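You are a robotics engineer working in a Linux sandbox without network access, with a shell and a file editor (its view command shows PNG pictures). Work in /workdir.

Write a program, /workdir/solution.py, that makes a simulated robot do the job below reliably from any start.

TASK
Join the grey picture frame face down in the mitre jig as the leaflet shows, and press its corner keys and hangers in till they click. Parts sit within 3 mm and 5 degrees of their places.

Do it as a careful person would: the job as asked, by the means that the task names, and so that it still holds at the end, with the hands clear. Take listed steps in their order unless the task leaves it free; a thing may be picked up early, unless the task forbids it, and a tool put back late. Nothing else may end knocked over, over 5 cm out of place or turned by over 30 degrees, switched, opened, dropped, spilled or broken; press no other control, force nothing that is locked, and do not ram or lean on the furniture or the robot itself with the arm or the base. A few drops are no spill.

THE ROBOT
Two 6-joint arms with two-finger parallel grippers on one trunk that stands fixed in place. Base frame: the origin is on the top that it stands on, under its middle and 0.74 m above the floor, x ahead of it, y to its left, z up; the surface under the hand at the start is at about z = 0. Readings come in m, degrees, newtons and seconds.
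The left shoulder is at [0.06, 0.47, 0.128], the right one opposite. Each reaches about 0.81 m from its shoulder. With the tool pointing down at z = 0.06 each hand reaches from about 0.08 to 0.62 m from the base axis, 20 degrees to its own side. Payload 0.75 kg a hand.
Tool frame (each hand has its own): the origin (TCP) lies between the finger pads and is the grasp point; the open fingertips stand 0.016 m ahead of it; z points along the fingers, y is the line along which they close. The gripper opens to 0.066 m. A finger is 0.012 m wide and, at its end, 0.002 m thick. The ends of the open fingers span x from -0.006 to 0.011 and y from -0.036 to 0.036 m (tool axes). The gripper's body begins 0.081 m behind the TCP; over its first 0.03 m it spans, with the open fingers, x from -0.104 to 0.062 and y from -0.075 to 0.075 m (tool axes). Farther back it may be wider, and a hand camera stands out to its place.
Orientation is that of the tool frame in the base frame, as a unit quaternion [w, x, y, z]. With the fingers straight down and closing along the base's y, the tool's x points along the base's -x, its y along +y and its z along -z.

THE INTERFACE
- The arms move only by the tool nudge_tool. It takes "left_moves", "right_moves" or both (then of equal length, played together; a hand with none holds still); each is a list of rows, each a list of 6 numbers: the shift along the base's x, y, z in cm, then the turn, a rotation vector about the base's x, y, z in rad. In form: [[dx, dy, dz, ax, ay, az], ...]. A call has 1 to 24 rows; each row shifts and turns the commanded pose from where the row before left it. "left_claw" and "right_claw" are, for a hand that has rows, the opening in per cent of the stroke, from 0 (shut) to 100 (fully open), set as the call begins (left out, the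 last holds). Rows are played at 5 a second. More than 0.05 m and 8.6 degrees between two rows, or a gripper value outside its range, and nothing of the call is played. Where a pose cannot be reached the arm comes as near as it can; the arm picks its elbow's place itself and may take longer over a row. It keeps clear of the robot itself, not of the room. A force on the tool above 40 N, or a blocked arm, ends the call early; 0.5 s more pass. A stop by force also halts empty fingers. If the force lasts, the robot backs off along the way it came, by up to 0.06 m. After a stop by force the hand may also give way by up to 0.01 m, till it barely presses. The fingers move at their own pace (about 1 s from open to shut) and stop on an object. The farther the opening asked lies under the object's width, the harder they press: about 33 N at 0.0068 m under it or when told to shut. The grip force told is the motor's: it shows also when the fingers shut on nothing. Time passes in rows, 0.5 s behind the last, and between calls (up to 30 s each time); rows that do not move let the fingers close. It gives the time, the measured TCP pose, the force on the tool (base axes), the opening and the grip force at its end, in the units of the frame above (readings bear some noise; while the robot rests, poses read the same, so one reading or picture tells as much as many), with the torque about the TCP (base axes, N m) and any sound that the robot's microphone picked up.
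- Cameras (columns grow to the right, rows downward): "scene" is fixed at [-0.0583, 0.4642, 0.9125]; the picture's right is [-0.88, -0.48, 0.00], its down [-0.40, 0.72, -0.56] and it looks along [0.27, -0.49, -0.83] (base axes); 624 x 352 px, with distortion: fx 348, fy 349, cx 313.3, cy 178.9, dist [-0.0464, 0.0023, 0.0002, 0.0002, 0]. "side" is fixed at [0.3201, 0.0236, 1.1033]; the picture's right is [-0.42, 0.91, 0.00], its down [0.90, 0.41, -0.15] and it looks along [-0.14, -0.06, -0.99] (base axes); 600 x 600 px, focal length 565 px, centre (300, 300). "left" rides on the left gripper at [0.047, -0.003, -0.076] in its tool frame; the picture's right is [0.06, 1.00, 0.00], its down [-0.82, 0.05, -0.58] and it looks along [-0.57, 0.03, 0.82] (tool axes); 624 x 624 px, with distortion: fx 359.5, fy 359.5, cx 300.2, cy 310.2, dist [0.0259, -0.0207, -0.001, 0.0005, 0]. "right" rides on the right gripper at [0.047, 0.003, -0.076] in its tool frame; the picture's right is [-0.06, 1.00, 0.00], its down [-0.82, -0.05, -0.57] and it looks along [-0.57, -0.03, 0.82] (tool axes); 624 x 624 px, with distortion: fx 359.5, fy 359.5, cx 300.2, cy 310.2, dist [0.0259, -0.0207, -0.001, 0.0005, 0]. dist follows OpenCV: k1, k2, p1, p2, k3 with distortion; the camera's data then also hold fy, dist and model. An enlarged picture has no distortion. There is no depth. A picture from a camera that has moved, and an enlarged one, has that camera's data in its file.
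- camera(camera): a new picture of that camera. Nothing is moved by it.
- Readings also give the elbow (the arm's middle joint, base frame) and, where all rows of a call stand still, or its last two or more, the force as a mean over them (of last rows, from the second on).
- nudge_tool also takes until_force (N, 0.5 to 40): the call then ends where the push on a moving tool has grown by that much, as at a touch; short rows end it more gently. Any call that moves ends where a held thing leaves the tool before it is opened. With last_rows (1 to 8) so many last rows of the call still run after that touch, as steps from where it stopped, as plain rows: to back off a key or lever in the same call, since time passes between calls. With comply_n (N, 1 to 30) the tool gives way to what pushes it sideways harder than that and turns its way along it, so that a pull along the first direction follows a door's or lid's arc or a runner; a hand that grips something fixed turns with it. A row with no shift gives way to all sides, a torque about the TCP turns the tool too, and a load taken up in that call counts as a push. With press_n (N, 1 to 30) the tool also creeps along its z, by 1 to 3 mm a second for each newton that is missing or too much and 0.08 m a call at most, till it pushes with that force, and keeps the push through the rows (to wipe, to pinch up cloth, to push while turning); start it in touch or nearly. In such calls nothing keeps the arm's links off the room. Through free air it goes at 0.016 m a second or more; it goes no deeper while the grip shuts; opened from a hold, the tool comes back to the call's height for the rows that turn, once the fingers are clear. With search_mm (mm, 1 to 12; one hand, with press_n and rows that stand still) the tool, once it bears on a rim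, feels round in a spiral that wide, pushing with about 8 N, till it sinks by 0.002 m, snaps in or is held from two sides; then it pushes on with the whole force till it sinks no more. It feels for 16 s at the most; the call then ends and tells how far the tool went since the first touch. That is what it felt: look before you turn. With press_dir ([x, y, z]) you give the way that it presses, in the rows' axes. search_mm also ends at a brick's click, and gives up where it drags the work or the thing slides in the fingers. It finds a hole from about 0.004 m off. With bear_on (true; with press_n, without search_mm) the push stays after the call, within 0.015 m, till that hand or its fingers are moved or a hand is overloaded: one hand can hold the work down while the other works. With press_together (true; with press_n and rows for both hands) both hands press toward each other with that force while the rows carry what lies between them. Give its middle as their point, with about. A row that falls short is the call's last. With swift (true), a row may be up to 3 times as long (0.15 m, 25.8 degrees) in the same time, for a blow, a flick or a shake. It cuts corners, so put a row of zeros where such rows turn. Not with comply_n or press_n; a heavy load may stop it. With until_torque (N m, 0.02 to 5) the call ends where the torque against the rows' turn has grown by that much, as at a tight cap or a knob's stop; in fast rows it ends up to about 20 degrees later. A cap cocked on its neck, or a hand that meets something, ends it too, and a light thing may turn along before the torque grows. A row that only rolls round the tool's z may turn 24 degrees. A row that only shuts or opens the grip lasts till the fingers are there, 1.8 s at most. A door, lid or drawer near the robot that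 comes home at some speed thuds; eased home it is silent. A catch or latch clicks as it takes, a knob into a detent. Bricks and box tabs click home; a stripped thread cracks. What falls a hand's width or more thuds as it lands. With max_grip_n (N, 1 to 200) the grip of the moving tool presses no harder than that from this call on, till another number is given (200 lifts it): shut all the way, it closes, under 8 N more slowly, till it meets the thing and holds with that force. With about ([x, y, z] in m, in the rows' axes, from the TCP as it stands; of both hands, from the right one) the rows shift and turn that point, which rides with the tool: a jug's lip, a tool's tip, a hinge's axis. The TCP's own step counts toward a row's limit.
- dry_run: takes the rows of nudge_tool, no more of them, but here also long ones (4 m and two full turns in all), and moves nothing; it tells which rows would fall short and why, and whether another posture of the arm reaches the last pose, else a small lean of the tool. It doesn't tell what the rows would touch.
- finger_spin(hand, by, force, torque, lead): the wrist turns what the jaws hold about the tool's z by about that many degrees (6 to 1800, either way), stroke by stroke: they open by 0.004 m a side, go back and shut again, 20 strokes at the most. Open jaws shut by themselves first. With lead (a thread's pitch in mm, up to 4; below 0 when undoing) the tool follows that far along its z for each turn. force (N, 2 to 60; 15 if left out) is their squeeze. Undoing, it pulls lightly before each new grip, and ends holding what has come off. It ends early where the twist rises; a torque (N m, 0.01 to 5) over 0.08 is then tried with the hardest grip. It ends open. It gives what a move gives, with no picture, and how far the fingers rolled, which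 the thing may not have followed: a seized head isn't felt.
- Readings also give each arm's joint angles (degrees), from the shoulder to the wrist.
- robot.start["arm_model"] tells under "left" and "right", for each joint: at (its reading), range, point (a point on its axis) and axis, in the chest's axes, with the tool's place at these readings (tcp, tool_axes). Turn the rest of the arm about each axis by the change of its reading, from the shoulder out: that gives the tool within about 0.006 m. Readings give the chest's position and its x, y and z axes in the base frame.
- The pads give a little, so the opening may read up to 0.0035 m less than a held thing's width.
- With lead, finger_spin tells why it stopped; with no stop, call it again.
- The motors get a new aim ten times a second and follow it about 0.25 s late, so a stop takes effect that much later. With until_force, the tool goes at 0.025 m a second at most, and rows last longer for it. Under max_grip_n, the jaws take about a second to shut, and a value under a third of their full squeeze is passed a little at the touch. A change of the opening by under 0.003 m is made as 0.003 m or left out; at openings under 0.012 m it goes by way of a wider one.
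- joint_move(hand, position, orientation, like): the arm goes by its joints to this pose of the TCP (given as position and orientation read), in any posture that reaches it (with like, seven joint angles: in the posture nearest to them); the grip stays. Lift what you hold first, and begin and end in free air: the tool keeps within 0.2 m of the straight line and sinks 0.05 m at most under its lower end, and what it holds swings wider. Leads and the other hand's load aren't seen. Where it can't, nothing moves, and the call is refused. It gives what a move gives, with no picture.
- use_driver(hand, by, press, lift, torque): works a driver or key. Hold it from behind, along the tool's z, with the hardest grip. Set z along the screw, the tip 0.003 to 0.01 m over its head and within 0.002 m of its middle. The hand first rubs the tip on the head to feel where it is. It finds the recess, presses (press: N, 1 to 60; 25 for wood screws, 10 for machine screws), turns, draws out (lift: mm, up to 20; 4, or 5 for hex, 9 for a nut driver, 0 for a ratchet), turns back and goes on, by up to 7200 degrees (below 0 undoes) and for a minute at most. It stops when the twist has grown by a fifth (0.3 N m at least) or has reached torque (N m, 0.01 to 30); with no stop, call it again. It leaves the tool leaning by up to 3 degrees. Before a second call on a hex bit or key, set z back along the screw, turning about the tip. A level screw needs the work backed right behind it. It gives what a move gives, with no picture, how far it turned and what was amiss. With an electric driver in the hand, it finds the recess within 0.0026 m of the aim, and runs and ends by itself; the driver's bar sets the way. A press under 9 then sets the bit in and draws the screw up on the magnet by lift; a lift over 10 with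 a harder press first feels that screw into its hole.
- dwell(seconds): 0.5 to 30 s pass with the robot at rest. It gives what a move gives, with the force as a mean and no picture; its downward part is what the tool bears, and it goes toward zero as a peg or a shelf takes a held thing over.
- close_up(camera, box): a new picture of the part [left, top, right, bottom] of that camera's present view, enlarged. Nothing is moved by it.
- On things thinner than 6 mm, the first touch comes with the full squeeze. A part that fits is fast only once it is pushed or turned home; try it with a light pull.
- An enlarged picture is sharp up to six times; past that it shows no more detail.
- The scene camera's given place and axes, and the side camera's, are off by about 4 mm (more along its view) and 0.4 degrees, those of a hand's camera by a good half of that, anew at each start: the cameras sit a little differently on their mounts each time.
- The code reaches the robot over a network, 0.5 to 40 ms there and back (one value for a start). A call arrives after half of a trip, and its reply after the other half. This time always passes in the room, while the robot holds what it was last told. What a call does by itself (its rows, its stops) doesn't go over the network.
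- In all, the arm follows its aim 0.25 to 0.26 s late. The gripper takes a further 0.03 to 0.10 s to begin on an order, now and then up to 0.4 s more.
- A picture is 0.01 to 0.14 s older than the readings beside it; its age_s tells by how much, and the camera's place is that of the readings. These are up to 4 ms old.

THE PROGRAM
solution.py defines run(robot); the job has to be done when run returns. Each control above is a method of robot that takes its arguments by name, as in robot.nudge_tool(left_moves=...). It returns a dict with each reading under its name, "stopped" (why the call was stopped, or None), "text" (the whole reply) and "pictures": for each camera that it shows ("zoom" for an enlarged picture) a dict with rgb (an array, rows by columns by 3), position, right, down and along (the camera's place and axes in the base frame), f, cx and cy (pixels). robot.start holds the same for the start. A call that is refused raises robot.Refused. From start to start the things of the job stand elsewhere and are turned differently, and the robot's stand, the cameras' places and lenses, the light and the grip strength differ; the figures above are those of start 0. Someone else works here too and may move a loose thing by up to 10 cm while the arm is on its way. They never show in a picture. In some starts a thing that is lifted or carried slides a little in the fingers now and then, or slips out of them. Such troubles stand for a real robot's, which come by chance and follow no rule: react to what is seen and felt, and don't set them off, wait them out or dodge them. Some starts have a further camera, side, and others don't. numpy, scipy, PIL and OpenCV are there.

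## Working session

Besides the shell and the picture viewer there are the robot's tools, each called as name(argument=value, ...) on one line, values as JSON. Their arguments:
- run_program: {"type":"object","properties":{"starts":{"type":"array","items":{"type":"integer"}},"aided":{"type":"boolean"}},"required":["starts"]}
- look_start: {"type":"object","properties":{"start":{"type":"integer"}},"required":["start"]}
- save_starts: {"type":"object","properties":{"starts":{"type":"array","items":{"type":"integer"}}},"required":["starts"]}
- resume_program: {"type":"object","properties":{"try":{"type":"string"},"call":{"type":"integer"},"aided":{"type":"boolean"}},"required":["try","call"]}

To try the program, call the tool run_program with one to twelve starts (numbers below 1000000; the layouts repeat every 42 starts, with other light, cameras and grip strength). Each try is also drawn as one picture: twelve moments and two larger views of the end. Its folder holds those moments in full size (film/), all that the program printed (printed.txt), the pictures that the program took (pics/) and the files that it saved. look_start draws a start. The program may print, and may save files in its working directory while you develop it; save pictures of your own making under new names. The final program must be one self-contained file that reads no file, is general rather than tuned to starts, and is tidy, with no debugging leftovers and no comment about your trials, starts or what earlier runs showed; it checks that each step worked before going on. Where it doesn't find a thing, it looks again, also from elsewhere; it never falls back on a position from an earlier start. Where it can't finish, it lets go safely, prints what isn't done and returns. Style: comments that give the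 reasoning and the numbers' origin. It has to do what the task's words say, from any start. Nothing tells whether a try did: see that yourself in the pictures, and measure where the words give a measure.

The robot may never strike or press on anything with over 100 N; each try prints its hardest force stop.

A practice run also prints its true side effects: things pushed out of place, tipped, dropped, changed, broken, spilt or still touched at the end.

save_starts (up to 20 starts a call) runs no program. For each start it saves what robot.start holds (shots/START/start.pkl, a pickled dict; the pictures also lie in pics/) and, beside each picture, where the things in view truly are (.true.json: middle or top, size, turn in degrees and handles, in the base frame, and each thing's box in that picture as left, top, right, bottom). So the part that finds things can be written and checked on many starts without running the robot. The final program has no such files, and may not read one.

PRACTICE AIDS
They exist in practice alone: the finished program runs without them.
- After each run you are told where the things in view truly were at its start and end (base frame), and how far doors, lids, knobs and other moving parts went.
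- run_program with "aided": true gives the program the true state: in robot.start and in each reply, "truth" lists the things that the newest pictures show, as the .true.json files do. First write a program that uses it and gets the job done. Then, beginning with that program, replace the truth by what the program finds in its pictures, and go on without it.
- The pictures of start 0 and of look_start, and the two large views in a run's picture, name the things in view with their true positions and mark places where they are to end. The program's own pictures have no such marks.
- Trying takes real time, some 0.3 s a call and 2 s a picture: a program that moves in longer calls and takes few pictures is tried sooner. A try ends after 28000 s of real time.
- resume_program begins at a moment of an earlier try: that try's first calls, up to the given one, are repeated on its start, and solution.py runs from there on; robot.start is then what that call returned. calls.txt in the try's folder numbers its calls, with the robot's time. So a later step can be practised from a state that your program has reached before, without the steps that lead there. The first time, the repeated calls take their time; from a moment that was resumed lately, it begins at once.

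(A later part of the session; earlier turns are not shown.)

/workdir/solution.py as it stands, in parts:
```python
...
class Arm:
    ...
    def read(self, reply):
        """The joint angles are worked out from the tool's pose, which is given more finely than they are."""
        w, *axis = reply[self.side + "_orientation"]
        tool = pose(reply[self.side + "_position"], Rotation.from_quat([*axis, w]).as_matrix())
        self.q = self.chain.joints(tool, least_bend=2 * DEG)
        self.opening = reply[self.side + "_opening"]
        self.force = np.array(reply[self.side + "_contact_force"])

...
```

run_program(starts=[131,134,135,136,137,138])

```text
start 131: the program ran to its end; ended at 630 s after 382 calls; force stops 0; side effects: none; picture: runs/060_start131/film.png
truly, at the start (base frame, m): plain long moulding middle [0.251, 0.19, 0.016], turned 178.0 degrees; plain short moulding middle [0.322, 0.33, 0.016], turned 1.0 degrees; drilled long moulding middle [0.324, 0.27, 0.016], turned 1.0 degrees; drilled short moulding middle [0.289, 0.133, 0.016], turned -5.0 degrees; corner key middle [0.286, -0.465, 0.009], turned -142.0 degrees; corner key middle [0.37, -0.476, 0.012], turned -61.0 degrees; corner key middle [0.212, -0.413, 0.017], turned 174.0 degrees; corner key middle [0.439, -0.382, 0.009], turned -9.0 degrees; bridge hanger middle [0.405, -0.262, 0.011], turned -57.0 degrees; bridge hanger middle [0.248, -0.351, 0.011], turned -171.0 degrees; moulding board middle [0.325, 0.24, 0.003], turned -89.0 degrees; fittings board middle [0.31, -0.36, 0.009], turned -90.0 degrees; mitre jig middle [0.29, -0.08, 0.014], turned -90.0 degrees; joining leaflet middle [0.587, -0.098, 0.133], turned -90.0 degrees
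truly, at the end (base frame, m): plain long moulding middle [0.214, -0.081, 0.024], turned -90.0 degrees; plain short moulding middle [0.29, -0.186, 0.024], turned 0.0 degrees; drilled long moulding middle [0.366, -0.081, 0.024], turned 90.0 degrees; drilled short moulding middle [0.289, 0.025, 0.024], turned -180.0 degrees; corner key middle [0.357, -0.177, 0.034], turned 90.0 degrees; corner key middle [0.223, 0.016, 0.034], turned -91.0 degrees; corner key middle [0.356, 0.016, 0.034], turned 179.0 degrees; corner key middle [0.224, -0.177, 0.035], turned 1.0 degrees; bridge hanger middle [0.289, 0.028, 0.035], turned 1.0 degrees; bridge hanger middle [0.369, -0.081, 0.035], turned 92.0 degrees; fittings board middle [0.309, -0.36, 0.009], turned -90.0 degrees; moulding board middle [0.325, 0.24, 0.003], turned -89.0 degrees; lantern plinth middle [0.57, -0.553, 0.012], turned -112.0 degrees
Setback: the moulding has slipped
The frame is joined; all keys and hangers are in.

start 134: the program ran to its end; ended at 665 s after 413 calls; force stops 1, the hardest at 40 N; side effects: none; picture: runs/060_start134/film.png
truly, at the start (base frame, m): plain long moulding middle [0.293, 0.257, 0.016], turned -6.0 degrees; plain short moulding middle [0.28, 0.398, 0.016], turned -174.0 degrees; drilled long moulding middle [0.3, 0.317, 0.016], turned -6.0 degrees; drilled short moulding middle [0.231, 0.19, 0.016], turned -10.0 degrees; corner key middle [0.443, -0.397, 0.012], turned 61.0 degrees; corner key middle [0.298, -0.325, 0.016], turned 112.0 degrees; corner key middle [0.337, -0.256, 0.017], turned -96.0 degrees; corner key middle [0.288, -0.431, 0.009], turned -33.0 degrees; bridge hanger middle [0.221, -0.378, 0.011], turned -1.0 degrees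; bridge hanger middle [0.395, -0.325, 0.011], turned 1.0 degrees; mitre jig middle [0.29, -0.03, 0.014], turned -90.0 degrees; joining leaflet middle [0.579, -0.051, 0.133], turned -89.0 degrees; moulding board middle [0.296, 0.287, 0.003], turned -96.0 degrees; fittings board middle [0.323, -0.312, 0.009], turned -96.0 degrees
truly, at the end (base frame, m): plain long moulding middle [0.214, -0.03, 0.024], turned -90.0 degrees; plain short moulding middle [0.29, -0.136, 0.024], turned 0.0 degrees; drilled long moulding middle [0.367, -0.031, 0.024], turned 90.0 degrees; drilled short moulding middle [0.29, 0.076, 0.024], turned -180.0 degrees; corner key middle [0.224, 0.066, 0.034], turned -90.0 degrees; corner key middle [0.357, -0.127, 0.034], turned 90.0 degrees; corner key middle [0.224, -0.127, 0.034], turned -1.0 degrees; corner key middle [0.357, 0.066, 0.034], turned -179.0 degrees; bridge hanger middle [0.29, 0.079, 0.035], turned 0.0 degrees; bridge hanger middle [0.37, -0.031, 0.035], turned 90.0 degrees; fittings board middle [0.322, -0.313, 0.009], turned -96.0 degrees; moulding board middle [0.296, 0.287, 0.003], turned -96.0 degrees; lantern plinth middle [0.588, -0.489, 0.012], turned -89.0 degrees
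Setback: the far right corner key is not in its holes
The frame is joined; all keys and hangers are in.

start 135: the program ran to its end; ended at 599 s after 371 calls; force stops 0; side effects: none; picture: runs/060_start135/film.png
truly, at the start (base frame, m): plain long moulding middle [0.3, 0.254, 0.016], turned 0.0 degrees; plain short moulding middle [0.282, 0.382, 0.016], turned 8.0 degrees; drilled long moulding middle [0.3, 0.314, 0.016], turned 0.0 degrees; drilled short moulding middle [0.286, 0.162, 0.016], turned 178.0 degrees; corner key middle [0.27, -0.255, 0.015], turned -50.0 degrees; corner key middle [0.222, -0.412, 0.012], turned -60.0 degrees; corner key middle [0.365, -0.219, 0.016], turned -111.0 degrees; corner key middle [0.318, -0.347, 0.017], turned -90.0 degrees; bridge hanger middle [0.258, -0.305, 0.011], turned -176.0 degrees; bridge hanger middle [0.415, -0.299, 0.011], turned 93.0 degrees; mitre jig middle [0.29, -0.03, 0.014], turned -90.0 degrees; joining leaflet middle [0.562, -0.064, 0.133], turned -90.0 degrees; fittings board middle [0.31, -0.31, 0.009], turned -90.0 degrees; moulding board middle [0.3, 0.284, 0.003], turned -90.0 degrees
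truly, at the end (base frame, m): plain long moulding middle [0.214, -0.03, 0.024], turned -90.0 degrees; plain short moulding middle [0.29, -0.136, 0.024], turned 0.0 degrees; drilled long moulding middle [0.367, -0.03, 0.024], turned 90.0 degrees; drilled short moulding middle [0.29, 0.076, 0.024], turned -180.0 degrees; corner key middle [0.357, -0.127, 0.034], turned 89.0 degrees; corner key middle [0.356, 0.066, 0.035], turned -179.0 degrees; corner key middle [0.224, 0.066, 0.035], turned -91.0 degrees; corner key middle [0.223, -0.126, 0.034], turned -1.0 degrees; bridge hanger middle [0.37, -0.03, 0.035], turned 90.0 degrees; bridge hanger middle [0.29, 0.079, 0.035], turned 1.0 degrees; fittings board middle [0.309, -0.311, 0.009], turned -90.0 degrees; moulding board middle [0.3, 0.284, 0.003], turned -90.0 degrees; lantern plinth middle [0.573, -0.532, 0.012], turned -100.0 degrees
Setback: the corner key does not lie as it seemed
The frame is joined; all keys and hangers are in.

start 136: the program ran to its end; ended at 578 s after 360 calls; force stops 0; side effects: none; picture: runs/060_start136/film.png
truly, at the start (base frame, m): plain long moulding middle [0.287, 0.267, 0.016], turned -10.0 degrees; plain short moulding middle [0.391, 0.388, 0.016], turned 9.0 degrees; drilled long moulding middle [0.297, 0.326, 0.016], turned -10.0 degrees; drilled short moulding middle [0.276, 0.208, 0.016], turned -10.0 degrees; corner key middle [0.218, -0.289, 0.015], turned 64.0 degrees; corner key middle [0.29, -0.42, 0.009], turned -158.0 degrees; corner key middle [0.215, -0.199, 0.012], turned -99.0 degrees; corner key middle [0.318, -0.347, 0.017], turned -90.0 degrees; bridge hanger middle [0.393, -0.421, 0.009], turned 113.0 degrees; bridge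 hanger middle [0.379, -0.274, 0.011], turned -60.0 degrees; fittings board middle [0.31, -0.31, 0.009], turned -90.0 degrees; mitre jig middle [0.29, -0.03, 0.014], turned -90.0 degrees; joining leaflet middle [0.58, 0.035, 0.133], turned -89.0 degrees; moulding board middle [0.292, 0.296, 0.003], turned -100.0 degrees
truly, at the end (base frame, m): plain long moulding middle [0.214, -0.03, 0.024], turned -90.0 degrees; plain short moulding middle [0.291, -0.136, 0.024], turned 0.0 degrees; drilled long moulding middle [0.367, -0.031, 0.024], turned 90.0 degrees; drilled short moulding middle [0.291, 0.076, 0.024], turned -180.0 degrees; corner key middle [0.224, 0.066, 0.035], turned -91.0 degrees; corner key middle [0.357, -0.127, 0.034], turned 91.0 degrees; corner key middle [0.357, 0.066, 0.034], turned 179.0 degrees; corner key middle [0.224, -0.127, 0.034], turned 0.0 degrees; bridge hanger middle [0.37, -0.031, 0.035], turned 91.0 degrees; bridge hanger middle [0.291, 0.079, 0.035], turned 1.0 degrees; fittings board middle [0.309, -0.31, 0.009], turned -90.0 degrees; moulding board middle [0.292, 0.296, 0.003], turned -100.0 degrees; lantern plinth middle [0.607, -0.544, 0.012], turned -85.0 degrees
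Setback: the corner key is not where it was
The frame is joined; all keys and hangers are in.

start 137: the program ran to its end; ended at 565 s after 337 calls; force stops 0; side effects: none; picture: runs/060_start137/film.png
truly, at the start (base frame, m): plain long moulding middle [0.302, 0.252, 0.016], turned 8.0 degrees; plain short moulding middle [0.327, 0.384, 0.016], turned 1.0 degrees; drilled long moulding middle [0.294, 0.312, 0.016], turned 8.0 degrees; drilled short moulding middle [0.31, 0.193, 0.016], turned 8.0 degrees; corner key middle [0.238, -0.252, 0.017], turned -90.0 degrees; corner key middle [0.279, -0.401, 0.015], turned -114.0 degrees; corner key middle [0.386, -0.355, 0.016], turned -108.0 degrees; corner key middle [0.411, -0.429, 0.009], turned -9.0 degrees; bridge hanger middle [0.334, -0.218, 0.011], turned 154.0 degrees; bridge hanger middle [0.428, -0.272, 0.009], turned 60.0 degrees; fittings board middle [0.31, -0.31, 0.009], turned -90.0 degrees; mitre jig middle [0.29, -0.03, 0.014], turned -90.0 degrees; moulding board middle [0.298, 0.282, 0.003], turned -82.0 degrees; joining leaflet middle [0.587, -0.031, 0.133], turned -90.0 degrees; lantern plinth middle [0.556, -0.51, 0.012], turned -59.0 degrees
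truly, at the end (base frame, m): plain long moulding middle [0.214, -0.03, 0.024], turned -90.0 degrees; plain short moulding middle [0.29, -0.136, 0.024], turned 0.0 degrees; drilled long moulding middle [0.367, -0.031, 0.024], turned 90.0 degrees; drilled short moulding middle [0.291, 0.076, 0.024], turned -180.0 degrees; corner key middle [0.357, -0.127, 0.034], turned 90.0 degrees; corner key middle [0.224, 0.066, 0.035], turned -91.0 degrees; corner key middle [0.224, -0.126, 0.035], turned 0.0 degrees; corner key middle [0.357, 0.066, 0.034], turned -179.0 degrees; bridge hanger middle [0.37, -0.031, 0.035], turned 90.0 degrees; bridge hanger middle [0.291, 0.079, 0.035], turned 1.0 degrees; fittings board middle [0.309, -0.31, 0.009], turned -90.0 degrees; moulding board middle [0.298, 0.282, 0.003], turned -82.0 degrees; lantern plinth middle [0.556, -0.51, 0.012], turned -59.0 degrees
The frame is joined; all keys and hangers are in.

start 138: the program ran to its end; ended at 733 s after 438 calls; force stops 0; side effects: none; picture: runs/060_start138/film.png
truly, at the start (base frame, m): plain long moulding middle [0.286, 0.259, 0.016], turned -4.0 degrees; plain short moulding middle [0.294, 0.379, 0.016], turned -4.0 degrees; drilled long moulding middle [0.29, 0.319, 0.016], turned -4.0 degrees; drilled short moulding middle [0.282, 0.199, 0.016], turned -4.0 degrees; corner key middle [0.251, -0.293, 0.016], turned 3.0 degrees; corner key middle [0.341, -0.32, 0.017], turned -5.0 degrees; corner key middle [0.385, -0.244, 0.017], turned 115.0 degrees; corner key middle [0.253, -0.452, 0.009], turned -108.0 degrees; bridge hanger middle [0.439, -0.311, 0.009], turned 76.0 degrees; bridge hanger middle [0.408, -0.364, 0.011], turned -94.0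 degrees; mitre jig middle [0.29, -0.03, 0.014], turned -90.0 degrees; fittings board middle [0.31, -0.31, 0.009], turned -90.0 degrees; joining leaflet middle [0.568, -0.104, 0.133], turned -87.0 degrees; moulding board middle [0.288, 0.289, 0.003], turned -94.0 degrees
truly, at the end (base frame, m): plain long moulding middle [0.214, -0.03, 0.024], turned -90.0 degrees; plain short moulding middle [0.29, -0.136, 0.024], turned 0.0 degrees; drilled long moulding middle [0.366, -0.03, 0.024], turned 90.0 degrees; drilled short moulding middle [0.29, 0.076, 0.024], turned -180.0 degrees; corner key middle [0.223, 0.066, 0.034], turned -90.0 degrees; corner key middle [0.357, -0.126, 0.034], turned 91.0 degrees; corner key middle [0.224, -0.126, 0.034], turned 0.0 degrees; corner key middle [0.356, 0.066, 0.034], turned -179.0 degrees; bridge hanger middle [0.29, 0.079, 0.035], turned 1.0 degrees; bridge hanger middle [0.369, -0.03, 0.035], turned 91.0 degrees; fittings board middle [0.31, -0.31, 0.009], turned -90.0 degrees; moulding board middle [0.288, 0.289, 0.003], turned -94.0 degrees; lantern plinth middle [0.579, -0.549, 0.012], turned -92.0 degrees
Setback: the corner key is not where it was
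The frame is joined; all keys and hangers are in.
```

```bash
cd /workdir; cmp solution.py dev/final_059.py && echo same
```

```text
same
```

run_program(starts=[139,140,141,142,143])

```text
start 139: the program ran to its end; ended at 608 s after 364 calls; force stops 0; side effects: none; picture: runs/061_start139/film.png
truly, at the start (base frame, m): plain long moulding middle [0.308, 0.293, 0.016], turned -8.0 degrees; plain short moulding middle [0.377, 0.402, 0.016], turned 166.0 degrees; drilled long moulding middle [0.316, 0.353, 0.016], turned -8.0 degrees; drilled short moulding middle [0.299, 0.234, 0.016], turned -8.0 degrees; corner key middle [0.198, -0.22, 0.012], turned -51.0 degrees; corner key middle [0.347, -0.418, 0.012], turned -101.0 degrees; corner key middle [0.4, -0.28, 0.017], turned -52.0 degrees; corner key middle [0.285, -0.22, 0.012], turned 162.0 degrees; bridge hanger middle [0.288, -0.313, 0.011], turned -9.0 degrees; bridge hanger middle [0.438, -0.399, 0.009], turned 82.0 degrees; mitre jig middle [0.29, -0.03, 0.014], turned -90.0 degrees; joining leaflet middle [0.539, -0.06, 0.133], turned -90.0 degrees; moulding board middle [0.312, 0.323, 0.003], turned -98.0 degrees; fittings board middle [0.31, -0.325, 0.009], turned -90.0 degrees
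truly, at the end (base frame, m): plain long moulding middle [0.214, -0.03, 0.024], turned -90.0 degrees; plain short moulding middle [0.29, -0.136, 0.024], turned 0.0 degrees; drilled long moulding middle [0.366, -0.03, 0.024], turned 90.0 degrees; drilled short moulding middle [0.289, 0.076, 0.024], turned -180.0 degrees; corner key middle [0.357, -0.127, 0.034], turned 90.0 degrees; corner key middle [0.223, 0.066, 0.034], turned -91.0 degrees; corner key middle [0.224, -0.127, 0.035], turned 1.0 degrees; corner key middle [0.356, 0.066, 0.034], turned -179.0 degrees; bridge hanger middle [0.289, 0.079, 0.035], turned 0.0 degrees; bridge hanger middle [0.369, -0.03, 0.035], turned 90.0 degrees; moulding board middle [0.312, 0.323, 0.003], turned -98.0 degrees; fittings board middle [0.31, -0.325, 0.009], turned -90.0 degrees; lantern plinth middle [0.585, -0.512, 0.012], turned -81.0 degrees
Setback: the right arm was stopped in row 10 (right hand): the held thing left the tool; the commanded pose is now the measured one
The frame is joined; all keys and hangers are in.

start 140: the program ran to its end; ended at 662 s after 418 calls; force stops 0; side effects: none; picture: runs/061_start140/film.png
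truly, at the start (base frame, m): plain long moulding middle [0.291, 0.209, 0.016], turned -15.0 degrees; plain short moulding middle [0.34, 0.363, 0.015], turned -4.0 degrees; drilled long moulding middle [0.307, 0.267, 0.016], turned -15.0 degrees; drilled short moulding middle [0.276, 0.151, 0.016], turned -15.0 degrees; corner key middle [0.176, -0.33, 0.009], turned 93.0 degrees; corner key middle [0.311, -0.326, 0.015], turned 46.0 degrees; corner key middle [0.424, -0.37, 0.012], turned -82.0 degrees; corner key middle [0.266, -0.465, 0.009], turned -140.0 degrees; bridge hanger middle [0.423, -0.308, 0.011], turned -88.0 degrees; bridge hanger middle [0.242, -0.341, 0.011], turned -37.0 degrees; mitre jig middle [0.29, -0.08, 0.014], turned -90.0 degrees; moulding board middle [0.299, 0.238, 0.003], turned -105.0 degrees; joining leaflet middle [0.574, -0.113, 0.133], turned -90.0 degrees; fittings board middle [0.307, -0.351, 0.009], turned -94.0 degrees
truly, at the end (base frame, m): plain long moulding middle [0.214, -0.081, 0.024], turned -90.0 degrees; plain short moulding middle [0.29, -0.186, 0.024], turned 0.0 degrees; drilled long moulding middle [0.366, -0.08, 0.024], turned 90.0 degrees; drilled short moulding middle [0.29, 0.026, 0.024], turned -180.0 degrees; corner key middle [0.357, -0.177, 0.034], turned 91.0 degrees; corner key middle [0.223, 0.016, 0.034], turned -91.0 degrees; corner key middle [0.357, 0.017, 0.034], turned 180.0 degrees; corner key middle [0.224, -0.177, 0.034], turned 0.0 degrees; bridge hanger middle [0.369, -0.08, 0.035], turned 90.0 degrees; bridge hanger middle [0.29, 0.029, 0.035], turned 1.0 degrees; fittings board middle [0.301, -0.35, 0.009], turned -95.0 degrees; lantern plinth middle [0.534, -0.525, 0.012], turned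 -104.0 degrees; moulding board middle [0.299, 0.238, 0.003], turned -105.0 degrees
The frame is joined; all keys and hangers are in.

start 141: the program ran to its end; ended at 598 s after 352 calls; force stops 0; side effects: none; picture: runs/061_start141/film.png
truly, at the start (base frame, m): plain long moulding middle [0.295, 0.215, 0.016], turned 8.0 degrees; plain short moulding middle [0.278, 0.334, 0.016], turned 8.0 degrees; drilled long moulding middle [0.286, 0.274, 0.016], turned 8.0 degrees; drilled short moulding middle [0.303, 0.155, 0.016], turned 8.0 degrees; corner key middle [0.172, -0.31, 0.009], turned 37.0 degrees; corner key middle [0.238, -0.397, 0.017], turned -90.0 degrees; corner key middle [0.391, -0.447, 0.015], turned -146.0 degrees; corner key middle [0.238, -0.477, 0.009], turned 14.0 degrees; bridge hanger middle [0.29, -0.347, 0.011], turned -155.0 degrees; bridge hanger middle [0.318, -0.47, 0.009], turned 62.0 degrees; mitre jig middle [0.29, -0.08, 0.014], turned -90.0 degrees; joining leaflet middle [0.564, -0.057, 0.133], turned -91.0 degrees; fittings board middle [0.31, -0.36, 0.009], turned -90.0 degrees; moulding board middle [0.291, 0.245, 0.003], turned -82.0 degrees; lantern plinth middle [0.586, -0.531, 0.012], turned -94.0 degrees
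truly, at the end (base frame, m): plain long moulding middle [0.214, -0.08, 0.024], turned -90.0 degrees; plain short moulding middle [0.29, -0.186, 0.024], turned 0.0 degrees; drilled long moulding middle [0.366, -0.08, 0.024], turned 90.0 degrees; drilled short moulding middle [0.289, 0.026, 0.024], turned -180.0 degrees; corner key middle [0.356, 0.016, 0.034], turned 179.0 degrees; corner key middle [0.223, -0.176, 0.035], turned -1.0 degrees; corner key middle [0.357, -0.177, 0.034], turned 91.0 degrees; corner key middle [0.223, 0.016, 0.035], turned -91.0 degrees; bridge hanger middle [0.289, 0.029, 0.035], turned 1.0 degrees; bridge hanger middle [0.369, -0.08, 0.035], turned 90.0 degrees; fittings board middle [0.31, -0.36, 0.009], turned -90.0 degrees; moulding board middle [0.291, 0.245, 0.003], turned -82.0 degrees; lantern plinth middle [0.586, -0.531, 0.012], turned -94.0 degrees
Setback: the right arm was stopped in row 7 (right hand): the held thing left the tool; the commanded pose is now the measured one
Setback: the hanger does not lie as it seemed
The frame is joined; all keys and hangers are in.

start 142: the program ran to its end; ended at 685 s after 421 calls; force stops 0; side effects: none; picture: runs/061_start142/film.png
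truly, at the start (base frame, m): plain long moulding middle [0.23, 0.276, 0.016], turned -179.0 degrees; plain short moulding middle [0.323, 0.403, 0.016], turned -1.0 degrees; drilled long moulding middle [0.322, 0.343, 0.016], turned -1.0 degrees; drilled short moulding middle [0.319, 0.223, 0.016], turned -1.0 degrees; corner key middle [0.187, -0.262, 0.009], turned 136.0 degrees; corner key middle [0.272, -0.358, 0.017], turned 93.0 degrees; corner key middle [0.338, -0.308, 0.015], turned 79.0 degrees; corner key middle [0.336, -0.405, 0.015], turned 68.0 degrees; bridge hanger middle [0.239, -0.222, 0.011], turned 151.0 degrees; bridge hanger middle [0.383, -0.377, 0.018], turned -96.0 degrees; mitre jig middle [0.29, -0.03, 0.014], turned -90.0 degrees; joining leaflet middle [0.546, -0.056, 0.133], turned -90.0 degrees; moulding board middle [0.321, 0.313, 0.003], turned -91.0 degrees; fittings board middle [0.308, -0.328, 0.009], turned -96.0 degrees
truly, at the end (base frame, m): plain long moulding middle [0.214, -0.03, 0.024], turned -90.0 degrees; plain short moulding middle [0.29, -0.136, 0.024], turned 0.0 degrees; drilled long moulding middle [0.367, -0.031, 0.024], turned 90.0 degrees; drilled short moulding middle [0.291, 0.077, 0.024], turned 180.0 degrees; corner key middle [0.357, -0.127, 0.034], turned 90.0 degrees; corner key middle [0.224, -0.126, 0.035], turned 0.0 degrees; corner key middle [0.224, 0.067, 0.034], turned -91.0 degrees; corner key middle [0.358, 0.067, 0.034], turned 179.0 degrees; bridge hanger middle [0.37, -0.031, 0.035], turned 90.0 degrees; bridge hanger middle [0.291, 0.08, 0.035], turned 0.0 degrees; fittings board middle [0.307, -0.329, 0.009], turned -96.0 degrees; moulding board middle [0.321, 0.313, 0.003], turned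 -91.0 degrees; lantern plinth middle [0.559, -0.457, 0.012], turned -70.0 degrees
Setback: the right arm was stopped in row 21 (right hand): the held thing left the tool; the commanded pose is now the measured one
Setback: the hanger is not where it was
The frame is joined; all keys and hangers are in.

start 143: the program ran to its end; ended at 616 s after 373 calls; force stops 0; side effects: none; picture: runs/061_start143/film.png
truly, at the start (base frame, m): plain long moulding middle [0.357, 0.249, 0.016], turned 170.0 degrees; plain short moulding middle [0.339, 0.392, 0.016], turned 164.0 degrees; drilled long moulding middle [0.304, 0.332, 0.016], turned -9.0 degrees; drilled short moulding middle [0.285, 0.214, 0.016], turned -9.0 degrees; corner key middle [0.234, -0.201, 0.012], turned 179.0 degrees; corner key middle [0.309, -0.416, 0.012], turned -26.0 degrees; corner key middle [0.317, -0.252, 0.017], turned -90.0 degrees; corner key middle [0.221, -0.424, 0.011], turned 8.0 degrees; bridge hanger middle [0.434, -0.324, 0.009], turned 142.0 degrees; bridge hanger middle [0.266, -0.289, 0.011], turned 1.0 degrees; mitre jig middle [0.29, -0.03, 0.014], turned -90.0 degrees; fittings board middle [0.31, -0.31, 0.009], turned -90.0 degrees; moulding board middle [0.299, 0.303, 0.003], turned -99.0 degrees; joining leaflet middle [0.572, -0.053, 0.133], turned -89.0 degrees
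truly, at the end (base frame, m): plain long moulding middle [0.214, -0.03, 0.024], turned -90.0 degrees; plain short moulding middle [0.29, -0.136, 0.024], turned 0.0 degrees; drilled long moulding middle [0.367, -0.031, 0.024], turned 90.0 degrees; drilled short moulding middle [0.29, 0.075, 0.024], turned -180.0 degrees; corner key middle [0.357, -0.127, 0.035], turned 91.0 degrees; corner key middle [0.357, 0.066, 0.034], turned -179.0 degrees; corner key middle [0.224, -0.127, 0.035], turned 1.0 degrees; corner key middle [0.224, 0.066, 0.034], turned -91.0 degrees; bridge hanger middle [0.29, 0.078, 0.035], turned 0.0 degrees; bridge hanger middle [0.37, -0.031, 0.035], turned 91.0 degrees; fittings board middle [0.309, -0.31, 0.009], turned -90.0 degrees; moulding board middle [0.299, 0.303, 0.003], turned -99.0 degrees; lantern plinth middle [0.56, -0.497, 0.012], turned -76.0 degrees
Setback: the moulding is not where it was
Setback: the corner key is not where it was
Setback: the hanger does not lie as it seemed
Setback: the hanger does not lie as it seemed
The frame is joined; all keys and hangers are in.
```

```bash
cd /workdir && cmp solution.py dev/final_059.py && echo same && python3 -c "import ast;ast.parse(open('solution.py').read());print('parses')" && wc -l solution.py && grep -nE "open\(|pickle|truth" solution.py | head
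```

```text
same
parses
2117 solution.py
1679:        # The first corrections were large, so the pictures are gone through again from nearer the truth.
```

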